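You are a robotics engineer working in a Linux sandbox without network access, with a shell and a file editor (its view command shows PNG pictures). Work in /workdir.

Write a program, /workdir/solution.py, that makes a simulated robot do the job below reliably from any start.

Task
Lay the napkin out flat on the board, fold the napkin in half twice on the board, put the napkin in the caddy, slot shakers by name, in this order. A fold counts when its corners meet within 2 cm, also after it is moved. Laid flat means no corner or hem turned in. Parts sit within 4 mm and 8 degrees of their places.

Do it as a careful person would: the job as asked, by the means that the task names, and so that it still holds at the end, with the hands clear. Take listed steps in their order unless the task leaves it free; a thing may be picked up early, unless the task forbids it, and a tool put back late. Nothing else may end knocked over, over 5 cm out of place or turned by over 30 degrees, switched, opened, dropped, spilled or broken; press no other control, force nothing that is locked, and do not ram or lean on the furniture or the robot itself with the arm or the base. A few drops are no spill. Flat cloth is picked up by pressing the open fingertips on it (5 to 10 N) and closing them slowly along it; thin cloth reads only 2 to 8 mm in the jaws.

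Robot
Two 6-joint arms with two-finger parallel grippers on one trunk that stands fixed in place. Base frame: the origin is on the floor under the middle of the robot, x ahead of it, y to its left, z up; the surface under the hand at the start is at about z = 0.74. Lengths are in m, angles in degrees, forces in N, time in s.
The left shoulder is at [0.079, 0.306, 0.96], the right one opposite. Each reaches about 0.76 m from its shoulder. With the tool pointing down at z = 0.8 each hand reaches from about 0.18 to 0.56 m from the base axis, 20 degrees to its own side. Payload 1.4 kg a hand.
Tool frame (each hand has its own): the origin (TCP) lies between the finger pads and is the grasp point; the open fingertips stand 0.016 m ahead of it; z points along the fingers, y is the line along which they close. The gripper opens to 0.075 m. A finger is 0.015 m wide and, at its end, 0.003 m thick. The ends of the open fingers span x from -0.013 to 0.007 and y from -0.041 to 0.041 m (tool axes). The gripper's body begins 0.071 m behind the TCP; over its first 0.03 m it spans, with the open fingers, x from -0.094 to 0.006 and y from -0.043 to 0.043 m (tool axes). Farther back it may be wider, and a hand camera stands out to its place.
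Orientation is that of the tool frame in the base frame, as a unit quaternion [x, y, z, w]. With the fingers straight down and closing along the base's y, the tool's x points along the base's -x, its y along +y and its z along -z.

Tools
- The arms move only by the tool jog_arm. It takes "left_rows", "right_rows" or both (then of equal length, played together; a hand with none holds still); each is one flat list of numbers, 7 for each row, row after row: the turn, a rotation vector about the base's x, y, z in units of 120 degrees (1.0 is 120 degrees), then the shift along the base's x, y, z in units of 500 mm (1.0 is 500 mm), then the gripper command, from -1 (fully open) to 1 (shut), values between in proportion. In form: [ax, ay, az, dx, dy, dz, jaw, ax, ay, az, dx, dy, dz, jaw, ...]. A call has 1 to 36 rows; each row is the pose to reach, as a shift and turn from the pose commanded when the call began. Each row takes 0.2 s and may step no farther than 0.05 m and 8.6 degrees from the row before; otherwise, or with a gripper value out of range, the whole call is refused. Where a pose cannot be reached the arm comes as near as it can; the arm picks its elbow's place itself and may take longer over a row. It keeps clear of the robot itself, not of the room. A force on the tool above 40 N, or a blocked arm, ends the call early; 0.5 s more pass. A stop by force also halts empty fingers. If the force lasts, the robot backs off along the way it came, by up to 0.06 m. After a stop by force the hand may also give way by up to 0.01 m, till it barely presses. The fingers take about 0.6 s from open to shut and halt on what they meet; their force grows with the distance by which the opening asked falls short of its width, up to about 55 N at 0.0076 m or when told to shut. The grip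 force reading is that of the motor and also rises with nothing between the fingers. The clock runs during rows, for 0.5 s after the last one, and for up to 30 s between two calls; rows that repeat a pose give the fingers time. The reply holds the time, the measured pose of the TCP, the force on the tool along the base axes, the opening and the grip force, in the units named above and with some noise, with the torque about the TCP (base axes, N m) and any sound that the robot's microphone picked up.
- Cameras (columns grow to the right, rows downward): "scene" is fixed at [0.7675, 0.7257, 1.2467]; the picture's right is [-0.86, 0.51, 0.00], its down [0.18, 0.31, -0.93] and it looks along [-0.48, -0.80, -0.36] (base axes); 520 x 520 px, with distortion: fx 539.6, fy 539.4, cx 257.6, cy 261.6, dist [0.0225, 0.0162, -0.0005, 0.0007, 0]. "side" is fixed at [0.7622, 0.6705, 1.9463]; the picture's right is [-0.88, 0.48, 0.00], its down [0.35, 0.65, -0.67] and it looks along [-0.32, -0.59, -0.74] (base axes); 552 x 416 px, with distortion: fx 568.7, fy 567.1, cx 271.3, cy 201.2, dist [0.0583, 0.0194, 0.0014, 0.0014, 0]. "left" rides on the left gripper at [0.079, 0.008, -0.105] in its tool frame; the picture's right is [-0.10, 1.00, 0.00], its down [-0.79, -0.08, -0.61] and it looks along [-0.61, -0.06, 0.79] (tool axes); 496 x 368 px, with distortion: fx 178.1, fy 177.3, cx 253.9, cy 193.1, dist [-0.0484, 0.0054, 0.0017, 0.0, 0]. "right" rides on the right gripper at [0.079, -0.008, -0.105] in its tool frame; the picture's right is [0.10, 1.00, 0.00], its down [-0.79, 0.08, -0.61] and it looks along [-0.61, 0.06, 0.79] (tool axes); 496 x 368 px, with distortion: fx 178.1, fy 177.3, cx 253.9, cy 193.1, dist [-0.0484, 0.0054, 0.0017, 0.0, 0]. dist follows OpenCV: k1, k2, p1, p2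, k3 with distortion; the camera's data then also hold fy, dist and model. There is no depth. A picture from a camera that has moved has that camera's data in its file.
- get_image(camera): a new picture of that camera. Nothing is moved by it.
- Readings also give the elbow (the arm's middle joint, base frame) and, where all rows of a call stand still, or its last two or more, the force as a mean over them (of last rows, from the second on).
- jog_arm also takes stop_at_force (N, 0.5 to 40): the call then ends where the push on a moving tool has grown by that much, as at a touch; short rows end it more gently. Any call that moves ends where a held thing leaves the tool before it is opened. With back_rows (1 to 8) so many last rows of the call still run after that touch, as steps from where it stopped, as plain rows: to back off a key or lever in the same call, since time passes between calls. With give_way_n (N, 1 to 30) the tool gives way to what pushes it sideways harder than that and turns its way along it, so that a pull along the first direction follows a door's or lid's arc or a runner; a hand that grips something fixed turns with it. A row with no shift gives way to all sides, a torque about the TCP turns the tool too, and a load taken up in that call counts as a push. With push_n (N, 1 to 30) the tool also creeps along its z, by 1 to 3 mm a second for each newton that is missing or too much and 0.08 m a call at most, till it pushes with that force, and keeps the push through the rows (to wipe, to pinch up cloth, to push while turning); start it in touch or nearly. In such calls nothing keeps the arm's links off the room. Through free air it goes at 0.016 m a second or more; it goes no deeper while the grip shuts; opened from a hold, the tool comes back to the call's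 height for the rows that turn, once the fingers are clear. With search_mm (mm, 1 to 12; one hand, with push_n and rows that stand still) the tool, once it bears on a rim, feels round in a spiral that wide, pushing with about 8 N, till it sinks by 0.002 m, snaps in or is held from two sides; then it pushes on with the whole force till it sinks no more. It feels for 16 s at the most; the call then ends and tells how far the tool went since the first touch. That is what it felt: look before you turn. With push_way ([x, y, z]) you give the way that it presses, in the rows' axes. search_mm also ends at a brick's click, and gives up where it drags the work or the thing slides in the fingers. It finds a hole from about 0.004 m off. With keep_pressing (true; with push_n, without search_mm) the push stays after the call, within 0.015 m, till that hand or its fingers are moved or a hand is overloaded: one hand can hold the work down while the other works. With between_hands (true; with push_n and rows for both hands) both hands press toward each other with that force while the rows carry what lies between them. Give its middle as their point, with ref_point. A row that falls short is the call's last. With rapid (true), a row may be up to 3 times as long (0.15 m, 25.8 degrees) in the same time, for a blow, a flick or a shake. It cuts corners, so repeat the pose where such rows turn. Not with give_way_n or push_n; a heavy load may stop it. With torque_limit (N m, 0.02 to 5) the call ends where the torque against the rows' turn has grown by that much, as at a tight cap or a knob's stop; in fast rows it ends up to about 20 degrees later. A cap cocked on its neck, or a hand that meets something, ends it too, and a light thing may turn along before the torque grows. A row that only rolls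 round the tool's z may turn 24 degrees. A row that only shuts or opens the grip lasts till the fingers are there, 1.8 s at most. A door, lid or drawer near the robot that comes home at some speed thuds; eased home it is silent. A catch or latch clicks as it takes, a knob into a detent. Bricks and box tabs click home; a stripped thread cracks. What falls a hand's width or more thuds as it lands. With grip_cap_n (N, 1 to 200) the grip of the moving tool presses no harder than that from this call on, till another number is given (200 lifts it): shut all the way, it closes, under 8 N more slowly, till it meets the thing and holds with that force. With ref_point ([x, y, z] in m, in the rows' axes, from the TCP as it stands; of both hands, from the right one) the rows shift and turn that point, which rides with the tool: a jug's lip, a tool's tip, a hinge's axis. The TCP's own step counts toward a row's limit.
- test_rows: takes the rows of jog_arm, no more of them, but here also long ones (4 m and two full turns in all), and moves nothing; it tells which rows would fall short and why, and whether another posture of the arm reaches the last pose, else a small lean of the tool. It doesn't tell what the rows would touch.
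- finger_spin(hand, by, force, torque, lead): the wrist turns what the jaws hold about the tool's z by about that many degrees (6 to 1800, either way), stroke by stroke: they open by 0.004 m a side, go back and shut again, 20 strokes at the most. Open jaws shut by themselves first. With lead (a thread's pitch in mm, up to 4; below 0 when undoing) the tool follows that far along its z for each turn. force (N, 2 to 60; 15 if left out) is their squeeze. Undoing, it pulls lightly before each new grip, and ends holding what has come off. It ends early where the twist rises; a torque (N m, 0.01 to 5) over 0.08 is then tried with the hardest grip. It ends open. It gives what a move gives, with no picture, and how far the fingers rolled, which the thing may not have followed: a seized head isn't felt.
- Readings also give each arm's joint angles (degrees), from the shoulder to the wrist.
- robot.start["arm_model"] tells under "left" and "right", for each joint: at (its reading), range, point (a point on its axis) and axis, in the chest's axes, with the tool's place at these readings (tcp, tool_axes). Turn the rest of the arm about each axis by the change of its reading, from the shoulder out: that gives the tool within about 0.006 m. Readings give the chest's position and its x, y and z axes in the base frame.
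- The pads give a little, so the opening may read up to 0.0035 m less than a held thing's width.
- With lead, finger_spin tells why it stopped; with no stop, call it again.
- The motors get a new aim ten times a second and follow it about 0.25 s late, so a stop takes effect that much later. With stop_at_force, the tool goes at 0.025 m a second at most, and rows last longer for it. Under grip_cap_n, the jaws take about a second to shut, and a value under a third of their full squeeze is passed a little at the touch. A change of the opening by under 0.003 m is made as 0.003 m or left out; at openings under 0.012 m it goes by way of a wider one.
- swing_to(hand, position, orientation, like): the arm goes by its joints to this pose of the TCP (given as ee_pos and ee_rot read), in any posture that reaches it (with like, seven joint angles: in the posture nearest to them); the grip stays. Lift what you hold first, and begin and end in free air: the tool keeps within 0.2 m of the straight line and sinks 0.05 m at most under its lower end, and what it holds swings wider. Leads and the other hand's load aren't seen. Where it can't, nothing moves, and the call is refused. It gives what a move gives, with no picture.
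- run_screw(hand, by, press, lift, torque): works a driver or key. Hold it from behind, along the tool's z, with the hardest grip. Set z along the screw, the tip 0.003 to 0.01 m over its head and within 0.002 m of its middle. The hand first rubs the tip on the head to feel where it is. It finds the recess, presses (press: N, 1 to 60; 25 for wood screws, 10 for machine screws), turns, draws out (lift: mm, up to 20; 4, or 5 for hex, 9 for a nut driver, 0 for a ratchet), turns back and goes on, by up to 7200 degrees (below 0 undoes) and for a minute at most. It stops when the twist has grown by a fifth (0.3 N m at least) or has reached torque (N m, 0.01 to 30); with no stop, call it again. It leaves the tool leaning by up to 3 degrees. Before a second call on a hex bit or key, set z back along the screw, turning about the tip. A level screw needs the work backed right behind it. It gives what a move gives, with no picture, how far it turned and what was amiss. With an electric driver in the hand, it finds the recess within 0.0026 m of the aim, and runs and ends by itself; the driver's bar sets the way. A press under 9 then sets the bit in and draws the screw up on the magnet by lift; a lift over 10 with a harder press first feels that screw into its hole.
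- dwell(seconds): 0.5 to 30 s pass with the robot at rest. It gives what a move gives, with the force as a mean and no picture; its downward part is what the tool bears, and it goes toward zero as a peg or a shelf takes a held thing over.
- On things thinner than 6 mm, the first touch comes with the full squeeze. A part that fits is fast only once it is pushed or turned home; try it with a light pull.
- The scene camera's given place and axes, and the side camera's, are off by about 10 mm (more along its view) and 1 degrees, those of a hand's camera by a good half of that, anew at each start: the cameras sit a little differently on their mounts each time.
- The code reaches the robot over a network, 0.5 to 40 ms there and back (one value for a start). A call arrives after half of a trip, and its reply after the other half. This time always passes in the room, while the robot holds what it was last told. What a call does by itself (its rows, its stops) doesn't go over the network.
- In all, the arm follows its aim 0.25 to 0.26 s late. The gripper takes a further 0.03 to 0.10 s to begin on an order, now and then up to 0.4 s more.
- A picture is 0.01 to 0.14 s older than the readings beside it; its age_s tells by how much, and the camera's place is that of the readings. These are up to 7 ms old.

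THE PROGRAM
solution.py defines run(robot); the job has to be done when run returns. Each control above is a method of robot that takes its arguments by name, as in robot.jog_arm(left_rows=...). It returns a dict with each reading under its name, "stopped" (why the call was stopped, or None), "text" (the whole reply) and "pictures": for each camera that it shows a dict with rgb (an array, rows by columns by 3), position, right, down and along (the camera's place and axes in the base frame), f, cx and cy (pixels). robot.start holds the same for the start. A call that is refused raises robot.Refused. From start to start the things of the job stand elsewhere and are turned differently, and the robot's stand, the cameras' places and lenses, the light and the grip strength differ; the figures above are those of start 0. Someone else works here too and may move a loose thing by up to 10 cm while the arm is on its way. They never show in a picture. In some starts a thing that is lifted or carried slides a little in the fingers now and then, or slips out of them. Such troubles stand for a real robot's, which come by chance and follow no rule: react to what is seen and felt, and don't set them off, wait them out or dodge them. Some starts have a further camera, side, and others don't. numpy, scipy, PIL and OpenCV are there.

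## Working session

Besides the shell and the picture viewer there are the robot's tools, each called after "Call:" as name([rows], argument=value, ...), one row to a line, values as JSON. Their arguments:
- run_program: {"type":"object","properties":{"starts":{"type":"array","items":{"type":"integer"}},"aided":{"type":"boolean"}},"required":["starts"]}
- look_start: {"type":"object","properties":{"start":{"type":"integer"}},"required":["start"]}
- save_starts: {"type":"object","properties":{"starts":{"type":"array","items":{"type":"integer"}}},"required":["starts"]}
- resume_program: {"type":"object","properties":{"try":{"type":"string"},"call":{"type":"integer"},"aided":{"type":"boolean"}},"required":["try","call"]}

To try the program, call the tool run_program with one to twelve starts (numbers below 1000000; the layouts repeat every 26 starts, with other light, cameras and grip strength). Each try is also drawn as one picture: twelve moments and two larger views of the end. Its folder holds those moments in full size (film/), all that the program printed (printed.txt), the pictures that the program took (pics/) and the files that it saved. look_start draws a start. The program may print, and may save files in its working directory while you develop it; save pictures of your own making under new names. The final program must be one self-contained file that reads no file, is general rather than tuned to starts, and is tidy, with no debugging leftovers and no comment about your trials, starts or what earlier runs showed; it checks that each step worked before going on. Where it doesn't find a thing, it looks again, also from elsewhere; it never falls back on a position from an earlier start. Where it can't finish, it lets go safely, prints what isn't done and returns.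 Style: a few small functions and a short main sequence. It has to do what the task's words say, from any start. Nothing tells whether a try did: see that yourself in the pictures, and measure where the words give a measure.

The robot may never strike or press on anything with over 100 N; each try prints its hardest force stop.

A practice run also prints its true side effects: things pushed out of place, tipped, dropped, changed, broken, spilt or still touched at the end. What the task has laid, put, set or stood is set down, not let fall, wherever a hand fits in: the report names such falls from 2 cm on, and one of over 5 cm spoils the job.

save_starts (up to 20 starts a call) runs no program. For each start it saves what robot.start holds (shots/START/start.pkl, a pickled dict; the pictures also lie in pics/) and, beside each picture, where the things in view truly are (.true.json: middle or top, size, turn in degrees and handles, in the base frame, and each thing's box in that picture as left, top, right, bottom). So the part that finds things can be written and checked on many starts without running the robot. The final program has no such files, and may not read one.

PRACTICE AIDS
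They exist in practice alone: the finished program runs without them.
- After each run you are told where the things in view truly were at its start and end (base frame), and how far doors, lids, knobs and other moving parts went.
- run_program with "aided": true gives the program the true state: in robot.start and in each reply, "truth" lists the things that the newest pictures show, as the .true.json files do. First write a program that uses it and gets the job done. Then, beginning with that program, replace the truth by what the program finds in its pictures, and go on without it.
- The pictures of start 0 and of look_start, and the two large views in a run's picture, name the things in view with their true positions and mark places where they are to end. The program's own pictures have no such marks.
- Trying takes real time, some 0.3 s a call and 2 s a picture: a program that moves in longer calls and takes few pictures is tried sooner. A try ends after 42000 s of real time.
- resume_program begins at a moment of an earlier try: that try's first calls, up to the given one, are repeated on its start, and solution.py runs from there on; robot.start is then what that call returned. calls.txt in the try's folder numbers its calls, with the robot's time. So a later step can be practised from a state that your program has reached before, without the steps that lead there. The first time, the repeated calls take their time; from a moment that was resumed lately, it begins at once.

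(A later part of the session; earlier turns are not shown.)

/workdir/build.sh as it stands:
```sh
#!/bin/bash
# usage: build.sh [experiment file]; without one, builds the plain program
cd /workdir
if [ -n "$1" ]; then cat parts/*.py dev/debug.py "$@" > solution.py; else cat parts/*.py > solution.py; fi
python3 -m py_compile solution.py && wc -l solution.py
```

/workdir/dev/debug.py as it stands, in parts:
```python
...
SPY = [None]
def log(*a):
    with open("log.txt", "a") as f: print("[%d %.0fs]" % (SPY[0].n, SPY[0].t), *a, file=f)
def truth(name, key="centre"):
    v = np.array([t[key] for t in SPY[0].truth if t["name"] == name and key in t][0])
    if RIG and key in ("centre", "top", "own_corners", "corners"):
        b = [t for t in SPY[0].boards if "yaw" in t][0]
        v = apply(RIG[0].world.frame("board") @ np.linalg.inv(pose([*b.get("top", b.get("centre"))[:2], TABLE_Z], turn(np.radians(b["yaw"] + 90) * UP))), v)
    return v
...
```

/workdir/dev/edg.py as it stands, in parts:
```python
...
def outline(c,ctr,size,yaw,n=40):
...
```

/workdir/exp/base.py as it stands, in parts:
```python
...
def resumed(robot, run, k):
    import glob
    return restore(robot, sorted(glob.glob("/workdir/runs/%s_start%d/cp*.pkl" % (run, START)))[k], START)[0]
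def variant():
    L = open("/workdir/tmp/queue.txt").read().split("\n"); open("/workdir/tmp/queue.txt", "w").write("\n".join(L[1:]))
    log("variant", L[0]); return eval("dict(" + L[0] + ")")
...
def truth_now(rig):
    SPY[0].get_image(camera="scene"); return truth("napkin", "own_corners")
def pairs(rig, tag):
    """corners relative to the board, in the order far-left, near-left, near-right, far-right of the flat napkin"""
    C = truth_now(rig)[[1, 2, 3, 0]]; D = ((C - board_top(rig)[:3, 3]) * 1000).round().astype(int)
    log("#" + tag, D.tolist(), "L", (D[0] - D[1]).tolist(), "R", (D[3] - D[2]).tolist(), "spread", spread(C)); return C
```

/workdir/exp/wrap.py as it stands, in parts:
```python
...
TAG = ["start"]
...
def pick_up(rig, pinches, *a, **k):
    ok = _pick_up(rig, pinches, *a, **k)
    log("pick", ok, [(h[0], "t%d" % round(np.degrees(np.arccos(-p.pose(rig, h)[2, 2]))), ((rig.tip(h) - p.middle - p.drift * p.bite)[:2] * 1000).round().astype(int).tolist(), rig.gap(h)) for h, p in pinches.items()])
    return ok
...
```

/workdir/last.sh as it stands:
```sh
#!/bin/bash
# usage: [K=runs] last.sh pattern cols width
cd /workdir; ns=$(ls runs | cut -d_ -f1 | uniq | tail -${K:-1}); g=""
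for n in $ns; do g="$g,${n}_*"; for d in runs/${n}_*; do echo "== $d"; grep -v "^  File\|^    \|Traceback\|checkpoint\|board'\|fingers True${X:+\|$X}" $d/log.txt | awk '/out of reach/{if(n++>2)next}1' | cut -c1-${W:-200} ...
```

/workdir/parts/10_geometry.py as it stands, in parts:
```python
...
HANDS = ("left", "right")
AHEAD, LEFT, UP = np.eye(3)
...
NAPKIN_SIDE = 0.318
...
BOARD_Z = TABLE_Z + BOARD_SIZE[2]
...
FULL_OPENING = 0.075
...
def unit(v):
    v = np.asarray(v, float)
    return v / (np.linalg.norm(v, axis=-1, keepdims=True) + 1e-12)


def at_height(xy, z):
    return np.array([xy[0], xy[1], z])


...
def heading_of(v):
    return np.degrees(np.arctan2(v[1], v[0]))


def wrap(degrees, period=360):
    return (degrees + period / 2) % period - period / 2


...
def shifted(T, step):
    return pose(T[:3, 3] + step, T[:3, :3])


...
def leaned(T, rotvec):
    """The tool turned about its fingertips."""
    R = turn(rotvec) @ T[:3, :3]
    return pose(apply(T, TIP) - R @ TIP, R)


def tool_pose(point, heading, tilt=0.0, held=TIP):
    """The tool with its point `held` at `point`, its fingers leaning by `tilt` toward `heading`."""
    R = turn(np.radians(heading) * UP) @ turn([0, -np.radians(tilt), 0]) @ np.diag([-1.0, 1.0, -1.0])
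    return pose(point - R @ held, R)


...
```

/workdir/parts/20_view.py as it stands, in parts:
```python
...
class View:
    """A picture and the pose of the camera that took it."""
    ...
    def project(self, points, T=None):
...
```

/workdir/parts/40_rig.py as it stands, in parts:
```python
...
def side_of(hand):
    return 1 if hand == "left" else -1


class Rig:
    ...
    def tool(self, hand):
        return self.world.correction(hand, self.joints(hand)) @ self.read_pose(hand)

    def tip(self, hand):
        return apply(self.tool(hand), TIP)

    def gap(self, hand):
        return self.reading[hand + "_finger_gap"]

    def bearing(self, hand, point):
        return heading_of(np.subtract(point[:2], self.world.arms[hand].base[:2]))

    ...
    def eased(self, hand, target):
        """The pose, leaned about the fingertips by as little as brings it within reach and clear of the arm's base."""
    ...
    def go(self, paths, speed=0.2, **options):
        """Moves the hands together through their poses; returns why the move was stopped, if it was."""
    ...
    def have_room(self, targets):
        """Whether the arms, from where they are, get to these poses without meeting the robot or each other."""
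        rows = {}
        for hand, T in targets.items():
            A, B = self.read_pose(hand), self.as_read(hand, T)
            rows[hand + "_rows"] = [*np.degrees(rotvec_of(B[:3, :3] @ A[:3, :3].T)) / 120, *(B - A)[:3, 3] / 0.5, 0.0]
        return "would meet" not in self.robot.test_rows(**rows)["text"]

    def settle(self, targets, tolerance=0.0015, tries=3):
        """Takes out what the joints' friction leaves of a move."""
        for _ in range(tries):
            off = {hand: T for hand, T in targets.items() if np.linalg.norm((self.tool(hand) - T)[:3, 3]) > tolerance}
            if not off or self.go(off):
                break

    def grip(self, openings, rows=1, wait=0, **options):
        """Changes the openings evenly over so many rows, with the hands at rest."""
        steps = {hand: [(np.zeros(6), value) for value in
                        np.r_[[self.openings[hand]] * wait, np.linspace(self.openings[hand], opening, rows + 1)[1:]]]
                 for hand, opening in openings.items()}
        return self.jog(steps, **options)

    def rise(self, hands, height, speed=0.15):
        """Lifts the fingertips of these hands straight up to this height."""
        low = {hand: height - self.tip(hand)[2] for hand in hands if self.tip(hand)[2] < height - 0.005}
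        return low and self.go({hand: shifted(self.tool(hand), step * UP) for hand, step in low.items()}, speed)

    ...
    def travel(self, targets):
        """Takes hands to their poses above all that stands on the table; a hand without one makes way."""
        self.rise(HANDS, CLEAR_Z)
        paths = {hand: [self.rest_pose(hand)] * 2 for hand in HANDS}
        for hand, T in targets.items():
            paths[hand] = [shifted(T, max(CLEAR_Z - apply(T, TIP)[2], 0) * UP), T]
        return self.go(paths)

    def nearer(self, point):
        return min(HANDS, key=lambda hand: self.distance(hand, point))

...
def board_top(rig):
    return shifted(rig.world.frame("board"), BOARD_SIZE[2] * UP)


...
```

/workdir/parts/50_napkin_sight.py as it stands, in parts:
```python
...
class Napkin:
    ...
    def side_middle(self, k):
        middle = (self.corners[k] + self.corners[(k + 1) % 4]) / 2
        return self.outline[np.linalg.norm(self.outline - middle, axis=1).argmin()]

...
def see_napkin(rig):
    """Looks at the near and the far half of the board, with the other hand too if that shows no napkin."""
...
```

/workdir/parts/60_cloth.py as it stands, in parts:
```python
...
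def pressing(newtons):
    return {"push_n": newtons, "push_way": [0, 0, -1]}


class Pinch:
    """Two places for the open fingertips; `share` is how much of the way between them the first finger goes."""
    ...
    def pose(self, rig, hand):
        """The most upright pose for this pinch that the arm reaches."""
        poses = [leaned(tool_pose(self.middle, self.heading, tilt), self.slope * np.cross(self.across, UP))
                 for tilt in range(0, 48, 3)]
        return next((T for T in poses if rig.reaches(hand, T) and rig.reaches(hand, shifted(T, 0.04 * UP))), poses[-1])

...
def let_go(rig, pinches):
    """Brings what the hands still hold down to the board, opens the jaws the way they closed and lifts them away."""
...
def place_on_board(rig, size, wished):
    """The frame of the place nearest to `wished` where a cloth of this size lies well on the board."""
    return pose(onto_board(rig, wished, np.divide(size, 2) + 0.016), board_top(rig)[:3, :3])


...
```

View /workdir/tmp/m.png

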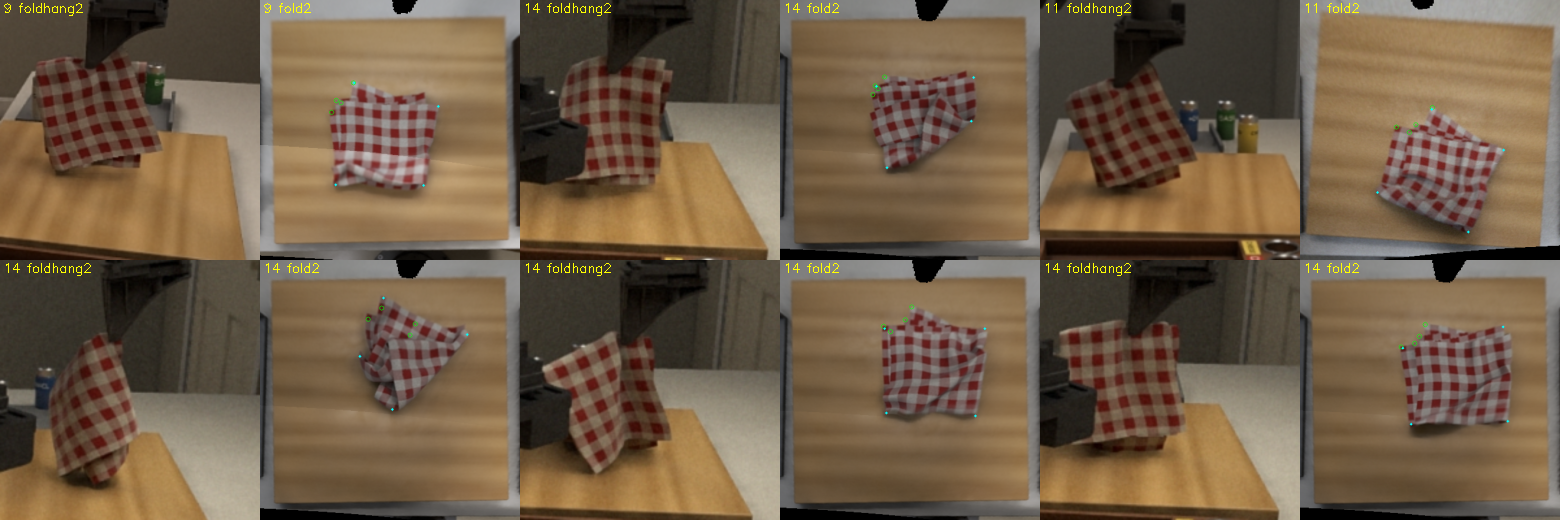

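```bash
cd /workdir; for d in runs/06[6-9]_* runs/07[0-4]_*; do echo "== $d"; grep -h "variant\|#\|pick\|@" $d/log.txt | cut -c1-170 | tail -9; done; cat exp/f5.py | head -60
```

```text
== runs/066_start4
== runs/067_start12
[4 88s] @start z[2 1 1 1] open 0.96 err [3 3 2 1] A0.95 [310 304 311 314] b[2 5 5 4]
[5 88s] #flat [[161, 172, 1], [-155, 181, 1], [-157, -127, 1], [156, -145, 2]] L [316, -9, 0] R [313, -18, 1] spread 451
[15 110s] pick False [('l', 't39', [13, -10], 0.0018), ('r', 't0', [6, -1], 0.0)]
[22 121s] @fold_l z[2 1 1 1] open 0.96 err [1 3 3 0] A0.94 [299 304 310 315] b[2 4 3 4]
[23 121s] #strip [[156, 173, 1], [-148, 180, 1], [-149, -129, 1], [164, -144, 2]] L [304, -7, 0] R [313, -15, 1] spread 449
[32 133s] pick True [('r', 't4', [4, -6], 0.0023)]
[40 146s] @fold_a z[11  1  1  1] open 0.50 err [  3   5 129  99] A0.48 [301 157 282 138] b[ 1  5 18  5]
[41 146s] #square [[158, 172, 1], [-149, 183, 1], [-1, 3, 1], [56, 49, 11]] L [307, -11, 0] R [57, 46, 10] spread 308
== runs/068_start11
[4 161s] @start z[1 1 1 1] open 0.98 err [2 2 3 3] A0.96 [310 312 314 312] b[3 5 6 6]
[5 161s] #flat [[154, 169, 1], [-160, 192, 1], [-174, -125, 1], [142, -147, 1]] L [314, -23, 0] R [316, -22, 0] spread 453
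[15 182s] pick True [('l', 't9', [6, -4], 0.0017), ('r', 't0', [4, -3], 0.0019)]
[23 198s] @fold_l z[9 1 3 1] open 0.53 err [  5 141 137   2] A0.51 [167 319 157 309] b[10  0  3  0]
[24 198s] #strip [[-16, 129, 1], [10, 120, 3], [-46, -182, 1], [-25, -191, 9]] L [-26, 9, -2] R [21, -9, 8] spread 320
[30 208s] pick True [('r', 't4', [0, -6], 0.0031)]
[38 226s] @fold_a z[14  1  2  3] open 0.27 err [  2 126 130 104] A0.25 [166 147 176 140] b[7 1 2 4]
[39 226s] #square [[-15, 128, 1], [10, 119, 2], [-57, 66, 3], [-3, 82, 14]] L [-25, 9, -1] R [54, 16, 11] spread 86
== runs/069_start9
[4 216s] @start z[1 1 1 1] open 0.99 err [2 4 2 0] A0.97 [314 309 317 314] b[2 3 3 7]
[5 216s] #flat [[133, 139, 1], [-186, 125, 1], [-166, -187, 1], [152, -177, 1]] L [319, 14, 0] R [318, 10, 0] spread 453
[16 232s] pick True [('l', 't0', [-2, 3], 0.0018), ('r', 't0', [-3, 0], 0.0015)]
[25 250s] @fold_l z[1 3 6 1] open 0.56 err [  1 145 137   1] A0.53 [146 322 164 315] b[12 -2  2 -2]
[26 250s] #strip [[50, 148, 3], [41, 169, 6], [61, -149, 1], [32, -172, 1]] L [9, -21, -3] R [-29, -23, 0] spread 341
[35 262s] pick True [('l', 't4', [0, -12], 0.0018)]
[43 280s] @fold_a z[2 3 5 1] open 0.35 err [  1 117 194   3] A0.33 [138 161 202 206] b[28  0 -1  5]
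[44 280s] #square [[50, 117, 3], [39, 148, 5], [103, -48, 1], [17, 140, 2]] L [11, -31, -2] R [-86, 188, 1] spread 207
== runs/070_start14
[4 222s] @start z[3 1 1 1] open 1.00 err [3 3 3 0] A0.96 [314 308 315 314] b[3 3 4 6]
[5 222s] #flat [[156, 140, 1], [-164, 131, 1], [-148, -181, 1], [168, -176, 3]] L [320, 9, 0] R [316, 5, 2] spread 452
[15 242s] pick True [('l', 't0', [-2, 0], 0.002), ('r', 't3', [-1, -1], 0.002)]
[24 260s] @fold_l z[2 5 7 2] open 0.53 err [  0 145 130   1] A0.50 [145 322 145 315] b[10  0 -1 12]
[25 260s] #strip [[87, 114, 5], [82, 132, 7], [86, -184, 2], [69, -206, 2]] L [5, -18, -2] R [-17, -22, 0] spread 338
[31 270s] pick True [('l', 't4', [1, -8], 0.002)]
[39 289s] @fold_a z[22  5  7 35] open 0.26 err [  1 111 115 105] A0.24 [145 142 165 143] b[-2253    -9     0     9]
[40 289s] #square [[87, 80, 5], [82, 99, 7], [22, 31, 35], [53, 104, 22]] L [5, -19, -2] R [31, 73, -13] spread 94
== runs/071_start5
[4 233s] @start z[1 1 1 1] open 0.99 err [2 4 2 1] A0.96 [311 304 312 318] b[3 2 2 6]
[5 233s] #flat [[148, 146, 1], [-167, 129, 1], [-145, -180, 1], [170, -174, 1]] L [315, 17, 0] R [315, 6, 0] spread 453
[15 253s] pick True [('l', 't0', [-1, 2], 0.0018), ('r', 't27', [16, 21], 0.0008)]
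[23 272s] @fold_l z[1 1 1 1] open 0.38 err [  3   3 143   2] A0.36 [196 166 143 245] b[  2 -30   8   6]
[24 272s] #strip [[107, 170, 1], [95, 189, 1], [-51, 48, 1], [176, -47, 1]] L [12, -19, 0] R [227, -95, 0] spread 249
[33 284s] pick True [('l', 't4', [6, -4], 0.0022)]
[41 296s] @fold_a z[4 1 1 1] open 0.25 err [ 3  3 83 77] A0.23 [188  80 183 122] b[  3 -19   0 -25]
[42 296s] #square [[99, 168, 1], [78, 190, 1], [-50, 46, 1], [80, 126, 4]] L [21, -22, 0] R [130, 80, 3] spread 192
== runs/072_start9
[0 0s] variant run="069",down=4,along=2
[1 0s] #strip [[138, 71, 38], [-128, 60, 1], [-121, -104, 1], [155, -175, 1]] L [266, 11, 37] R [276, -71, 0] spread 368
[10 57s] #after [[-136, 75, 14], [-214, 3, -173], [-164, -182, 1], [60, 17, 1]] L [78, 72, 187] R [224, 199, 0] spread 324
[21 76s] #after [[-174, -63, -694], [-264, -157, -715], [-203, -284, -742], [-194, -201, -559]] L [90, 94, 21] R [9, 83, 183] spread 228
== runs/073_start9
[0 0s] variant run="069",down=4,along=2
[1 0s] #strip [[50, 148, 3], [41, 169, 6], [61, -149, 1], [32, -172, 1]] L [9, -21, -3] R [-29, -23, 0] spread 341
[10 260s] #after [[36, 169, 2], [28, 188, 6], [70, -128, 1], [44, -153, 1]] L [8, -19, -4] R [-26, -25, 0] spread 342
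[18 271s] #after [[34, 172, 3], [25, 190, 5], [92, -102, 1], [68, -133, 1]] L [9, -18, -2] R [-24, -31, 0] spread 326
[23 278s] @slid z[1 3 5 1] open 0.54 err [  0 146 138   1] A0.52 [147 323 165 299] b[11 -1  3 -4]
== runs/074_start14
[0 0s] variant run="070",down=4,along=2
[1 0s] #strip [[87, 114, 5], [82, 132, 7], [86, -184, 2], [69, -206, 2]] L [5, -18, -2] R [-17, -22, 0] spread 338
[7 268s] #after [[81, 128, 4], [75, 146, 6], [93, -172, 2], [76, -194, 2]] L [6, -18, -2] R [-17, -22, 0] spread 340
[16 279s] #after [[81, 128, 5], [75, 146, 6], [102, -163, 2], [87, -181, 3]] L [6, -18, -1] R [-15, -18, 1] spread 327
[21 284s] @slid z[3 5 6 2] open 0.53 err [  0 146 132   0] A0.50 [146 321 133 326] b[ 9 -1  0  9]
def stroke2(rig, start, end, down, along):
    hand = rig.nearer(start); above = {hand: rig.eased(hand, tool_pose(start + 0.015 * UP, 0))}
    rig.openings[hand] = 0.0; rig.travel(above); rig.settle(above, 0.002)
    rig.grip({hand: 0.0}, rows=8, **pressing(down)); t0 = rig.tip(hand)
    for share in (1, 0.7): rig.go({hand: shifted(rig.tool(hand), share * (end - rig.tip(hand)) * [1, 1, 0])}, 0.04, **pressing(along))
    log("stroke", ((end - start)[:2] * 1000).round(), ((t0 - start) * 1000).round(), ((rig.tip(hand) - end) * 1000).round(), rig.reading[hand + "_contact_force"])
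    rig.rise([hand], BOARD_Z + 0.03, 0.08)
def experiment(robot):
    v = variant(); rig = resumed(robot, v["run"], 1)
    C = pairs(rig, "strip"); TAG[0] = "slid"
    for top, bottom, side in ((0, 1, 1), (3, 2, -1)):
        a = at_height(C[top], BOARD_Z) + 0.014 * np.array([-1, -side, 0])
        stroke2(rig, a, a + (C[bottom] - C[top]) * [1, 1, 0], v["down"], v["along"]); C = pairs(rig, "after")
    see_napkin(rig)
```

```bash
cd /workdir; cat > exp/g1.py <<'EOF'
def twist(rig, centre, angle, to):
    hand = rig.nearer(centre); h0 = rig.bearing(hand, centre) / 2 - angle / 2
    above = {hand: tool_pose(centre + 0.015 * UP, h0)}
    rig.openings[hand] = FULL_OPENING; rig.travel(above); rig.settle(above, 0.002)
    rig.grip({hand: FULL_OPENING}, rows=8, **pressing(6))
    p = rig.tip(hand)
    rig.go({hand: [tool_pose(p + s * (to - centre), h0 + s * angle) for s in np.linspace(0, 1, 31)[1:]]}, 0.06, **pressing(5))
    rig.rise([hand], BOARD_Z + 0.03, 0.08)
def experiment(robot):
    v = variant(); rig = resumed(robot, v["run"], 1); TAG[0] = "x"
    n = see_napkin(rig); pairs(rig, "strip")
    twist(rig, n.middle, 90, board_top(rig)[:3, 3]); TAG[0] = "twist"; n = see_napkin(rig); pairs(rig, "twisted")
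EOF
printf 'run="076"\nrun="075"\n' > tmp/queue.txt; ./build.sh exp/base.py exp/wrap.py exp/g1.py
```

```text
1080 solution.py
```

Call:
resume_program(try="076_start14", call=200, aided=true)

```text
start 14: the program ran to its end; ended at 282 s after 18 calls; force stops 0; side effects: none; picture: runs/081_start14/film.png
truly, at the start (base frame, m): napkin middle [0.396, 0.222, 0.775], its own corners [[0.543, 0.162, 0.776], [0.494, 0.35, 0.763], [0.271, 0.222, 0.763], [0.297, 0.1, 0.763]], 44% lying open; board top [0.402, 0.197, 0.762], turned -89.0 degrees; caddy top [0.353, -0.17, 0.746], turned -90.0 degrees; cheese shaker middle [0.458, 0.458, 0.788], turned -66.0 degrees; chili shaker middle [0.266, 0.518, 0.788], turned 17.0 degrees; basil shaker middle [0.473, 0.543, 0.788], turned -91.0 degrees; garlic shaker middle [0.326, 0.467, 0.788], turned -91.0 degrees; fennel shaker middle [0.408, 0.574, 0.788], turned -41.0 degrees; caddy middle [0.389, -0.17, 0.755], turned -90.0 degrees; board middle [0.402, 0.197, 0.751], turned -89.0 degrees; shaker stand middle [0.397, 0.505, 0.753], turned -91.0 degrees
truly, at the end (base frame, m): napkin middle [0.402, 0.18, 0.764], its own corners [[0.571, 0.12, 0.763], [0.357, 0.343, 0.764], [0.357, 0.344, 0.763], [0.562, 0.116, 0.763]], 51% lying open; board top [0.402, 0.197, 0.762], turned -89.0 degrees; caddy top [0.353, -0.17, 0.746], turned -90.0 degrees; cheese shaker middle [0.458, 0.458, 0.788], turned -66.0 degrees; chili shaker middle [0.266, 0.518, 0.788], turned 17.0 degrees; basil shaker middle [0.473, 0.543, 0.788], turned -91.0 degrees; garlic shaker middle [0.326, 0.467, 0.788], turned -91.0 degrees; fennel shaker middle [0.408, 0.574, 0.788], turned -41.0 degrees; board middle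 [0.402, 0.197, 0.751], turned -89.0 degrees; shaker stand middle [0.397, 0.505, 0.753], turned -91.0 degrees; caddy middle [0.389, -0.17, 0.755], turned -90.0 degrees
```

```bash
cd /workdir; ./last.sh 's*' 3 400
```

```text
== runs/081_start14
[0 0s] variant run="076"
[4 262s] @x z[1 2 1 1] open 0.51 err [  1 147 144   2] A0.49 [145 322 151 319] b[ 4  1 -2  5]
[5 262s] #strip [[80, 133, 2], [80, 132, 1], [94, -184, 1], [104, -187, 1]] L [0, 1, 1] R [10, -3, 0] spread 320
[17 282s] @twist z[1 2 1 1] open 0.51 err [  1 151 147   1] A0.48 [150 322 154 307] b[4 5 0 5]
[18 282s] #twisted [[-44, 146, 2], [-44, 147, 1], [160, -82, 1], [169, -78, 1]] L [0, -1, 1] R [9, 4, 0] spread 309
```

View /workdir/tmp/m.png

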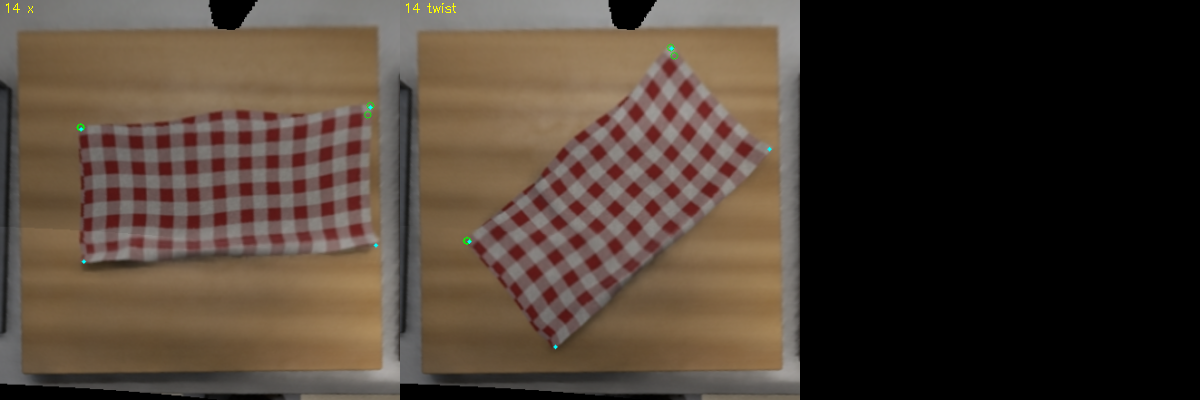

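```bash
cd /workdir; cat > exp/g1.py <<'EOF'
def twist(rig, centre, angle, to):
    hand = rig.nearer(centre); h0 = rig.bearing(hand, centre) / 2 - angle / 2
    above = {hand: tool_pose(centre + 0.015 * UP, h0)}
    rig.openings[hand] = FULL_OPENING; rig.travel(above); rig.settle(above, 0.002)
    rig.grip({hand: FULL_OPENING}, rows=8, **pressing(6))
    p = rig.tip(hand); a0 = heading_of(-rig.tool(hand)[:3, 0])
    rig.go({hand: [tool_pose(p + s * (to - centre), h0 + s * angle) for s in np.linspace(0, 1, 31)[1:]]}, 0.06, **pressing(5))
    log("twist", round(angle), "hand turned", round(wrap(heading_of(-rig.tool(hand)[:3, 0]) - a0)), ((rig.tip(hand) - to) * 1000).round())
    rig.rise([hand], BOARD_Z + 0.03, 0.08)
def long_axis(n):
    return heading_of(np.linalg.eigh(np.cov(n.outline[:, :2].T))[1][:, 1])
def fold2(rig, n, bite, inset, tilt):
    middles = {"left": n.side_middle(0), "right": n.side_middle(2)}
    along = unit(middles["left"] - middles["right"]); across = bite / 2 * np.cross(along, UP)
    pinches = {}
    for hand, middle in middles.items():
        point = middle - inset * side_of(hand) * along
        pinches[hand] = Pinch(point - across, point + across, -90 * side_of(hand))
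        pinches[hand].pose = lambda rig, hand, p=pinches[hand]: tool_pose(p.middle, p.heading, tilt)
    log("room", rig.have_room({h: p.pose(rig, h) for h, p in pinches.items()}), np.linalg.norm(pinches["left"].middle - pinches["right"].middle))
    if pick_up(rig, pinches):
        T = {h: rig.tool(h) for h in HANDS}; mid = (rig.tip("left") + rig.tip("right")) / 2; fwd = np.cross(along, UP)
        rig.rise(HANDS, BOARD_Z + 0.17, 0.1); pairs(rig, "hang2"); snap2("hang2")
        path = [(0.03, 0.17), (0.01, 0.135), (-0.07, 0.08), (-0.135, 0.025), (-0.16, 0.008)]
        log(rig.go({h: [shifted(T[h], (s + 0.05) * fwd + (BOARD_Z + z - mid[2]) * UP) for s, z in path] for h in HANDS}, 0.1))
        pairs(rig, "laid")
    let_go(rig, pinches)
def snap2(tag):
    im = SPY[0].get_image(camera="scene")["pictures"]["scene"]; v = View(im); u = v.project(truth("napkin", "own_corners").mean(0) + 0.05 * UP).astype(int)
    a = np.pad(im["rgb"], ((120, 120), (120, 120), (0, 0)))[u[1] + 20:u[1] + 220, u[0] + 20:u[0] + 220]
    cv2.imwrite("s%03d_fold%s.png" % (SPY[0].n, tag), cv2.resize(a, (440, 440))[..., ::-1])
def experiment(robot):
    v = variant(); rig = resumed(robot, v["run"], v.get("k", 1)); TAG[0] = "x"
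    n = see_napkin(rig); pairs(rig, "strip")
    for _ in range(4):
        err = wrap(-long_axis(n) - 60, 180) + 60
        if abs(err) < 7: break
        twist(rig, n.middle, min(err * 1.5, 120), place_on_board(rig, (0.32, 0.2), (0.42, 0))[:3, 3]); TAG[0] = "twist"; n = see_napkin(rig); pairs(rig, "twisted")
    TAG[0] = "fold2"; fold2(rig, n, v.get("bite", 0.055), v.get("inset", 0.014), v.get("tilt", 20)); see_napkin(rig); pairs(rig, "square")
EOF
printf 'run="076"\nrun="075"\nrun="077"\n' > tmp/queue.txt; ./build.sh exp/base.py exp/wrap.py exp/g1.py
```

```text
1107 solution.py
```

Call:
resume_program(try="076_start14", call=200, aided=true)

```text
start 14: the program ran to its end; ended at 323 s after 40 calls; force stops 0; side effects: none; picture: runs/082_start14/film.png
truly, at the start (base frame, m): napkin middle [0.396, 0.222, 0.775], its own corners [[0.543, 0.162, 0.776], [0.494, 0.35, 0.763], [0.271, 0.222, 0.763], [0.297, 0.1, 0.763]], 44% lying open; board top [0.402, 0.197, 0.762], turned -89.0 degrees; caddy top [0.353, -0.17, 0.746], turned -90.0 degrees; cheese shaker middle [0.458, 0.458, 0.788], turned -66.0 degrees; chili shaker middle [0.266, 0.518, 0.788], turned 17.0 degrees; basil shaker middle [0.473, 0.543, 0.788], turned -91.0 degrees; garlic shaker middle [0.326, 0.467, 0.788], turned -91.0 degrees; fennel shaker middle [0.408, 0.574, 0.788], turned -41.0 degrees; caddy middle [0.389, -0.17, 0.755], turned -90.0 degrees; board middle [0.402, 0.197, 0.751], turned -89.0 degrees; shaker stand middle [0.397, 0.505, 0.753], turned -91.0 degrees
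truly, at the end (base frame, m): napkin middle [0.389, 0.121, 0.768], its own corners [[0.459, 0.215, 0.774], [0.442, 0.166, 0.763], [0.45, 0.182, 0.763], [0.455, 0.206, 0.772]], 26% lying open; board top [0.402, 0.197, 0.762], turned -89.0 degrees; caddy top [0.353, -0.17, 0.746], turned -90.0 degrees; cheese shaker middle [0.458, 0.458, 0.788], turned -66.0 degrees; chili shaker middle [0.266, 0.518, 0.788], turned 17.0 degrees; basil shaker middle [0.473, 0.543, 0.788], turned -91.0 degrees; garlic shaker middle [0.326, 0.467, 0.788], turned -91.0 degrees; fennel shaker middle [0.408, 0.574, 0.788], turned -41.0 degrees; board middle [0.402, 0.197, 0.751], turned -89.0 degrees; shaker stand middle [0.397, 0.505, 0.753], turned -91.0 degrees; caddy middle [0.389, -0.17, 0.755], turned -90.0 degrees
```

```bash
cd /workdir; X=@ ./last.sh 's*' 6 260
```

```text
== runs/082_start14
[0 0s] variant run="076"
[5 262s] #strip [[80, 133, 2], [80, 132, 1], [94, -184, 1], [104, -187, 1]] L [0, 1, 1] R [10, -3, 0] spread 320
[10 276s] twist 120 hand turned 120 [5. 5. 5.]
[17 282s] #twisted [[-119, 6, 2], [-120, 7, 1], [182, -4, 1], [186, 6, 1]] L [1, -1, 1] R [4, 10, 0] spread 306
[18 282s] room True 0.13269232165847236
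[27 300s] pick True [('l', 't20', [4, -3], 0.0024), ('r', 't20', [6, 4], 0.002)]
[29 302s] #hang2 [[27, -22, 9], [28, -10, 10], [57, 1, 38], [62, 10, 36]] L [-1, -12, -1] R [5, 9, -2] spread 54
[31 307s] None
[32 307s] #laid [[39, -31, 1], [46, -15, 1], [51, 9, 14], [55, 17, 15]] L [-7, -16, 0] R [4, 8, 1] spread 52
[40 322s] #square [[40, -31, 1], [48, -15, 1], [53, 9, 10], [57, 18, 12]] L [-8, -16, 0] R [4, 9, 2] spread 53
```

View /workdir/tmp/m.png

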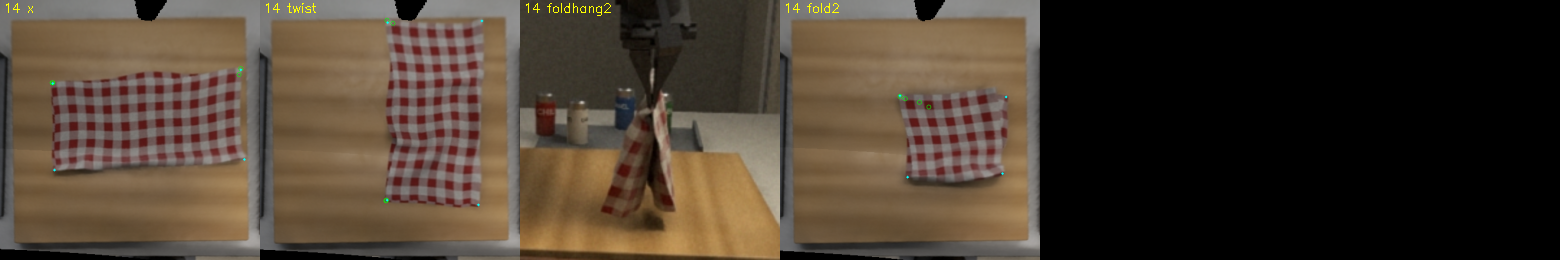

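```bash
cd /workdir; ls runs/082_start14/pics | grep png | tail -20; ls runs/065_start12/pics | grep png | head -20
```

```text
237_scene.png
239_left.png
241_left.png
242_scene.png
252_left.png
254_left.png
255_scene.png
258_left.png
259_right.png
268_scene.png
269_scene.png
271_scene.png
276_left.png
278_left.png
279_scene.png
000_left.png
000_right.png
000_scene.png
000_side.png
002_right.png
003_right.png
005_right.png
008_right.png
010_left.png
013_left.png
015_left.png
018_right.png
020_right.png
031_right.png
033_right.png
044_right.png
046_right.png
057_right.png
059_right.png
071_right.png
```

```bash
cd /workdir; python3 -c "
import cv2,numpy as np
ims=[cv2.imread('runs/082_start14/pics/%s.png'%n)[0:300,100:400] for n in ('258_left','259_right')]+[cv2.imread('runs/065_start12/pics/%s.png'%n)[0:300,100:400] for n in ('005_right',)]
cv2.imwrite('tmp/m.png',np.hstack([cv2.resize(i,(600,600),interpolation=cv2.INTER_CUBIC) for i in ims]))"
```

```text
(no output)
```

View /workdir/tmp/m.png

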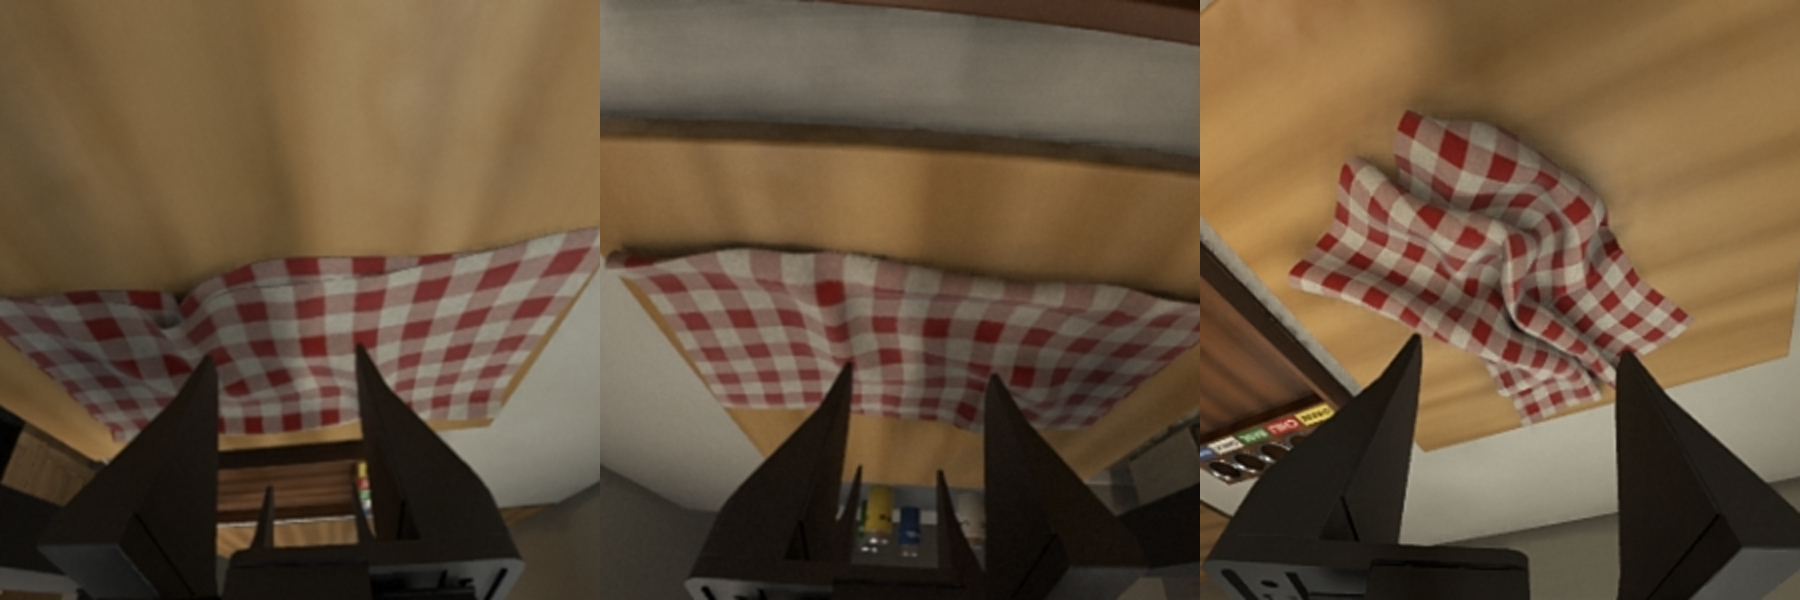

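```bash
cd /workdir; cat > exp/g2.py <<'EOF'
def glide(rig, start, end, heading, opening=0.0, force=3, hand=None):
    hand = hand or rig.nearer(start); above = {hand: rig.eased(hand, tool_pose(start + 0.015 * UP, heading))}
    rig.openings[hand] = opening; rig.travel(above); rig.settle(above, 0.001)
    rig.grip({hand: opening}, rows=8, **pressing(4)); t0 = rig.tip(hand)
    for share in (1, 0.8, 0.8):
        if np.linalg.norm((end - rig.tip(hand))[:2]) < 0.003: break
        rig.go({hand: shifted(rig.tool(hand), share * (end - rig.tip(hand)) * [1, 1, 0])}, 0.04, **pressing(force))
    log("glide", ((end - start)[:2] * 1000).round(), ((t0 - start) * 1000).round(), ((rig.tip(hand) - end) * 1000).round())
    pairs(rig, "pushed")
    rig.rise([hand], BOARD_Z + 0.03, 0.08)
def experiment(robot):
    v = variant(); rig = resumed(robot, v["run"], -1); TAG[0] = "g"
    C = pairs(rig, "square"); top = at_height(C[2:].mean(0), BOARD_Z); low = at_height(C[:2].mean(0), BOARD_Z)
    if v["how"] == "press":
        d = np.array([-0.012, -0.006, 0]); glide(rig, top + d, low + d, 0)
    if v["how"] == "fence":
        d = np.array([-0.016, 0.004, 0]); glide(rig, top + d + 0.015 * LEFT, at_height(C[0], BOARD_Z) * [0, 1, 1] + top * [1, 0, 0] + d, 0)
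    see_napkin(rig); pairs(rig, "after")
EOF
printf 'run="082",how="press"\nrun="082",how="fence"\n' > tmp/queue.txt; ./build.sh exp/base.py exp/wrap.py exp/g2.py; tail -2 runs/082_start14/calls.txt | cut -c1-100
```

```text
1086 solution.py
239 322.4 s get_image
240 322.8 s get_image
```

Call:
resume_program(try="082_start14", call=240, aided=true)

```text
start 14: the program ran to its end; ended at 338 s after 16 calls; force stops 0; side effects: none; picture: runs/083_start14/film.png
truly, at the start (base frame, m): napkin middle [0.396, 0.222, 0.775], its own corners [[0.543, 0.162, 0.776], [0.494, 0.35, 0.763], [0.271, 0.222, 0.763], [0.297, 0.1, 0.763]], 44% lying open; board top [0.402, 0.197, 0.762], turned -89.0 degrees; caddy top [0.353, -0.17, 0.746], turned -90.0 degrees; cheese shaker middle [0.458, 0.458, 0.788], turned -66.0 degrees; chili shaker middle [0.266, 0.518, 0.788], turned 17.0 degrees; basil shaker middle [0.473, 0.543, 0.788], turned -91.0 degrees; garlic shaker middle [0.326, 0.467, 0.788], turned -91.0 degrees; fennel shaker middle [0.408, 0.574, 0.788], turned -41.0 degrees; caddy middle [0.389, -0.17, 0.755], turned -90.0 degrees; board middle [0.402, 0.197, 0.751], turned -89.0 degrees; shaker stand middle [0.397, 0.505, 0.753], turned -91.0 degrees
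truly, at the end (base frame, m): napkin middle [0.386, 0.117, 0.767], its own corners [[0.456, 0.207, 0.765], [0.441, 0.16, 0.763], [0.46, 0.162, 0.762], [0.454, 0.198, 0.765]], 26% lying open; board top [0.402, 0.197, 0.762], turned -89.0 degrees; caddy top [0.353, -0.17, 0.746], turned -90.0 degrees; cheese shaker middle [0.458, 0.458, 0.788], turned -66.0 degrees; chili shaker middle [0.266, 0.518, 0.788], turned 17.0 degrees; basil shaker middle [0.473, 0.543, 0.788], turned -91.0 degrees; garlic shaker middle [0.326, 0.467, 0.788], turned -91.0 degrees; fennel shaker middle [0.408, 0.574, 0.788], turned -41.0 degrees; board middle [0.402, 0.197, 0.751], turned -89.0 degrees; shaker stand middle [0.397, 0.505, 0.753], turned -91.0 degrees; caddy middle [0.389, -0.17, 0.755], turned -90.0 degrees
```

Call:
resume_program(try="082_start14", call=240, aided=true)

```text
start 14: the program ran to its end; ended at 339 s after 17 calls; force stops 0; side effects: none; picture: runs/084_start14/film.png
truly, at the start (base frame, m): napkin middle [0.396, 0.222, 0.775], its own corners [[0.543, 0.162, 0.776], [0.494, 0.35, 0.763], [0.271, 0.222, 0.763], [0.297, 0.1, 0.763]], 44% lying open; board top [0.402, 0.197, 0.762], turned -89.0 degrees; caddy top [0.353, -0.17, 0.746], turned -90.0 degrees; cheese shaker middle [0.458, 0.458, 0.788], turned -66.0 degrees; chili shaker middle [0.266, 0.518, 0.788], turned 17.0 degrees; basil shaker middle [0.473, 0.543, 0.788], turned -91.0 degrees; garlic shaker middle [0.326, 0.467, 0.788], turned -91.0 degrees; fennel shaker middle [0.408, 0.574, 0.788], turned -41.0 degrees; caddy middle [0.389, -0.17, 0.755], turned -90.0 degrees; board middle [0.402, 0.197, 0.751], turned -89.0 degrees; shaker stand middle [0.397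, 0.505, 0.753], turned -91.0 degrees
truly, at the end (base frame, m): napkin middle [0.384, 0.111, 0.767], its own corners [[0.467, 0.191, 0.763], [0.441, 0.15, 0.763], [0.47, 0.159, 0.766], [0.463, 0.182, 0.764]], 26% lying open; board top [0.402, 0.197, 0.762], turned -89.0 degrees; caddy top [0.353, -0.17, 0.746], turned -90.0 degrees; cheese shaker middle [0.458, 0.458, 0.788], turned -66.0 degrees; chili shaker middle [0.266, 0.518, 0.788], turned 17.0 degrees; basil shaker middle [0.473, 0.543, 0.788], turned -91.0 degrees; garlic shaker middle [0.326, 0.467, 0.788], turned -91.0 degrees; fennel shaker middle [0.408, 0.574, 0.788], turned -41.0 degrees; board middle [0.402, 0.197, 0.751], turned -89.0 degrees; shaker stand middle [0.397, 0.505, 0.753], turned -91.0 degrees; caddy middle [0.389, -0.17, 0.755], turned -90.0 degrees
```

```bash
cd /workdir; K=2 X=@ ./last.sh 's*' 2 440
```

```text
== runs/083_start14
[0 0s] variant run="082",how="press"
[1 0s] #square [[40, -31, 1], [48, -15, 1], [53, 9, 10], [57, 18, 12]] L [-8, -16, 0] R [4, 9, 2] spread 53
[8 332s] glide [-11. -36.] [ 0. -1.  5.] [1. 1. 5.]
[9 332s] #pushed [[42, -39, 1], [55, -48, 4], [44, -27, 0], [49, -18, 1]] L [-13, 9, -3] R [5, 9, 1] spread 30
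[16 337s] #after [[39, -37, 1], [58, -35, 0], [52, 1, 3], [54, 10, 3]] L [-19, -2, 1] R [2, 9, 0] spread 49
== runs/084_start14
[0 0s] variant run="082",how="fence"
[1 0s] #square [[40, -31, 1], [48, -15, 1], [53, 9, 10], [57, 18, 12]] L [-8, -16, 0] R [4, 9, 2] spread 53
[9 333s] glide [  0. -59.] [ 1. -1.  3.] [-2. -0.  3.]
[10 333s] #pushed [[41, -39, 1], [59, -30, 1], [54, -31, 4], [58, -32, 11]] L [-18, -9, 0] R [4, -1, 7] spread 20
[17 338s] #after [[39, -47, 1], [68, -38, 4], [61, -15, 2], [65, -6, 1]] L [-29, -9, -3] R [4, 9, -1] spread 48
```

View /workdir/tmp/m.png

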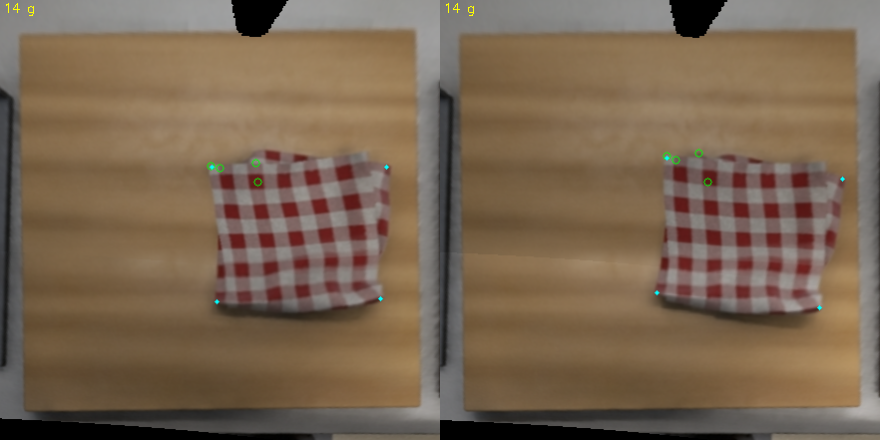

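```bash
cd /workdir; cat > exp/g3.py <<'EOF'
def snap2(tag, cam="scene"):
    im = SPY[0].get_image(camera=cam)["pictures"][cam]
    if cam != "scene":
        return cv2.imwrite("s%03d_%s.png" % (SPY[0].n, tag), cv2.resize(im["rgb"][10:330, 94:414], (440, 440))[..., ::-1])
    v = View(im); u = v.project(truth("napkin", "own_corners").mean(0) + 0.02 * UP).astype(int)
    a = np.pad(im["rgb"], ((120, 120), (120, 120), (0, 0)))[u[1]:u[1] + 240, u[0]:u[0] + 240]
    cv2.imwrite("s%03d_%s.png" % (SPY[0].n, tag), cv2.resize(a, (440, 440))[..., ::-1])
def tips(rig, tag):
    C = truth_now(rig)[[1, 2, 3, 0]]; B = board_top(rig)[:3, 3]
    log("#" + tag, ((C - B) * 1000).round().astype(int).tolist(), "tips", [((rig.tip(h) - B) * 1000).round().astype(int).tolist() for h in HANDS], [rig.gap(h) for h in HANDS]); return C
def drape(rig, n, v, held, free):
    ends = {"left": n.corners[1], "right": n.corners[2]}
    along = unit(ends["left"] - ends["right"]); out = -np.cross(along, UP); d = v.get("d", 0.045); inset = v.get("inset", 0.013); tilt = v.get("tilt", 0)
    pinches = {}
    for hand, corner in ends.items():
        hem = corner - inset * side_of(hand) * along
        pinches[hand] = p = Pinch(hem - d * out + v.get("slope", 0.002) * UP, hem + 0.01 * out, -90 * side_of(hand), share=0)
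        if tilt: p.pose = lambda rig, hand, p=p: leaned(tool_pose(p.middle, p.heading, tilt), p.slope * np.cross(p.across, UP))
    if pick_up(rig, pinches):
        tips(rig, "picked"); snap2("picked", "left")
        B = board_top(rig)[:3, 3]; x0 = max(B[0] - 0.12, 0.27); y0 = np.clip(0, B[1] - v["play"], B[1] + v["play"])
        w = np.linalg.norm(rig.tip("left") - rig.tip("right")); L = NAPKIN_SIDE - d
        def at(x, z): return {h: tool_pose([x, y0 + side_of(h) * w / 2, BOARD_Z + z], -90 * side_of(h), tilt) for h in HANDS}
        def path(pts, speed=0.1): return rig.go({h: [at(*p)[h] for p in pts] for h in HANDS}, speed)
        x = rig.tip("left")[0]
        log(path([(x + 0.04, 0.15), (x0, L + 0.02)])); tips(rig, "hang"); snap2("hang")
        log(path([(x0 + 0.03, L - 0.01), (x0 + 0.17, L - 0.15)])); tips(rig, "half"); snap2("half")
        log(path([(x0 + 0.10, 0.06)])); C = tips(rig, "low"); snap2("low", "left")
        if free:
            goal = {"left": C[free[0]], "right": C[free[1]]}; a = unit((goal["left"] - goal["right"]) * [1, 1, 0])
            goal = {h: goal[h] - inset * side_of(h) * a + d * np.cross(a, UP) for h in HANDS}
        else:
            g = C[2:].mean(0) + d * AHEAD - inset * LEFT; goal = {"left": g, "right": g - w * LEFT}
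        T = {h: tool_pose(at_height(goal[h], BOARD_Z + v.get("h", 0.008)), -90 * side_of(h), tilt) for h in HANDS}
        log(rig.go(T, 0.06)); rig.settle(T); tips(rig, "placed"); snap2("placed", "left")
        for p in pinches.values(): p.drift = -0.5 * -AHEAD
    let_go(rig, pinches)
def experiment(robot):
    v = variant(); rig = resumed(robot, v["run"], v["k"]); TAG[0] = "x"
    n = see_napkin(rig); pairs(rig, "before"); TAG[0] = "draped"
    drape(rig, n, v, None, v.get("free")); see_napkin(rig); pairs(rig, "after")
EOF
printf 'run="082",k=1,tilt=20,play=0.09\nrun="065",k=-1,play=0.02,free=(0,3)\n' > tmp/queue.txt; ./build.sh exp/base.py exp/wrap.py exp/g3.py; ls runs/082_start14/cp*
```

```text
1109 solution.py
runs/082_start14/cp004.pkl
runs/082_start14/cp016.pkl
runs/082_start14/cp039.pkl
```

Call:
resume_program(try="082_start14", call=217, aided=true)

```text
start 14: the program ran to its end; ended at 326 s after 40 calls; force stops 0; side effects: none; picture: runs/085_start14/film.png
truly, at the start (base frame, m): napkin middle [0.396, 0.222, 0.775], its own corners [[0.543, 0.162, 0.776], [0.494, 0.35, 0.763], [0.271, 0.222, 0.763], [0.297, 0.1, 0.763]], 44% lying open; board top [0.402, 0.197, 0.762], turned -89.0 degrees; caddy top [0.353, -0.17, 0.746], turned -90.0 degrees; cheese shaker middle [0.458, 0.458, 0.788], turned -66.0 degrees; chili shaker middle [0.266, 0.518, 0.788], turned 17.0 degrees; basil shaker middle [0.473, 0.543, 0.788], turned -91.0 degrees; garlic shaker middle [0.326, 0.467, 0.788], turned -91.0 degrees; fennel shaker middle [0.408, 0.574, 0.788], turned -41.0 degrees; caddy middle [0.389, -0.17, 0.755], turned -90.0 degrees; board middle [0.402, 0.197, 0.751], turned -89.0 degrees; shaker stand middle [0.397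, 0.505, 0.753], turned -91.0 degrees
truly, at the end (base frame, m): napkin middle [0.344, 0.107, 0.768], its own corners [[0.287, 0.187, 0.763], [0.299, 0.173, 0.768], [0.299, 0.173, 0.766], [0.231, 0.155, 0.763]], 27% lying open; board top [0.402, 0.197, 0.762], turned -89.0 degrees; caddy top [0.353, -0.17, 0.746], turned -90.0 degrees; cheese shaker middle [0.458, 0.458, 0.788], turned -66.0 degrees; chili shaker middle [0.266, 0.518, 0.788], turned 17.0 degrees; basil shaker middle [0.473, 0.543, 0.788], turned -91.0 degrees; garlic shaker middle [0.326, 0.467, 0.788], turned -91.0 degrees; fennel shaker middle [0.408, 0.574, 0.788], turned -41.0 degrees; board middle [0.402, 0.197, 0.751], turned -89.0 degrees; shaker stand middle [0.397, 0.505, 0.753], turned -91.0 degrees; caddy middle [0.389, -0.17, 0.755], turned -90.0 degrees
```

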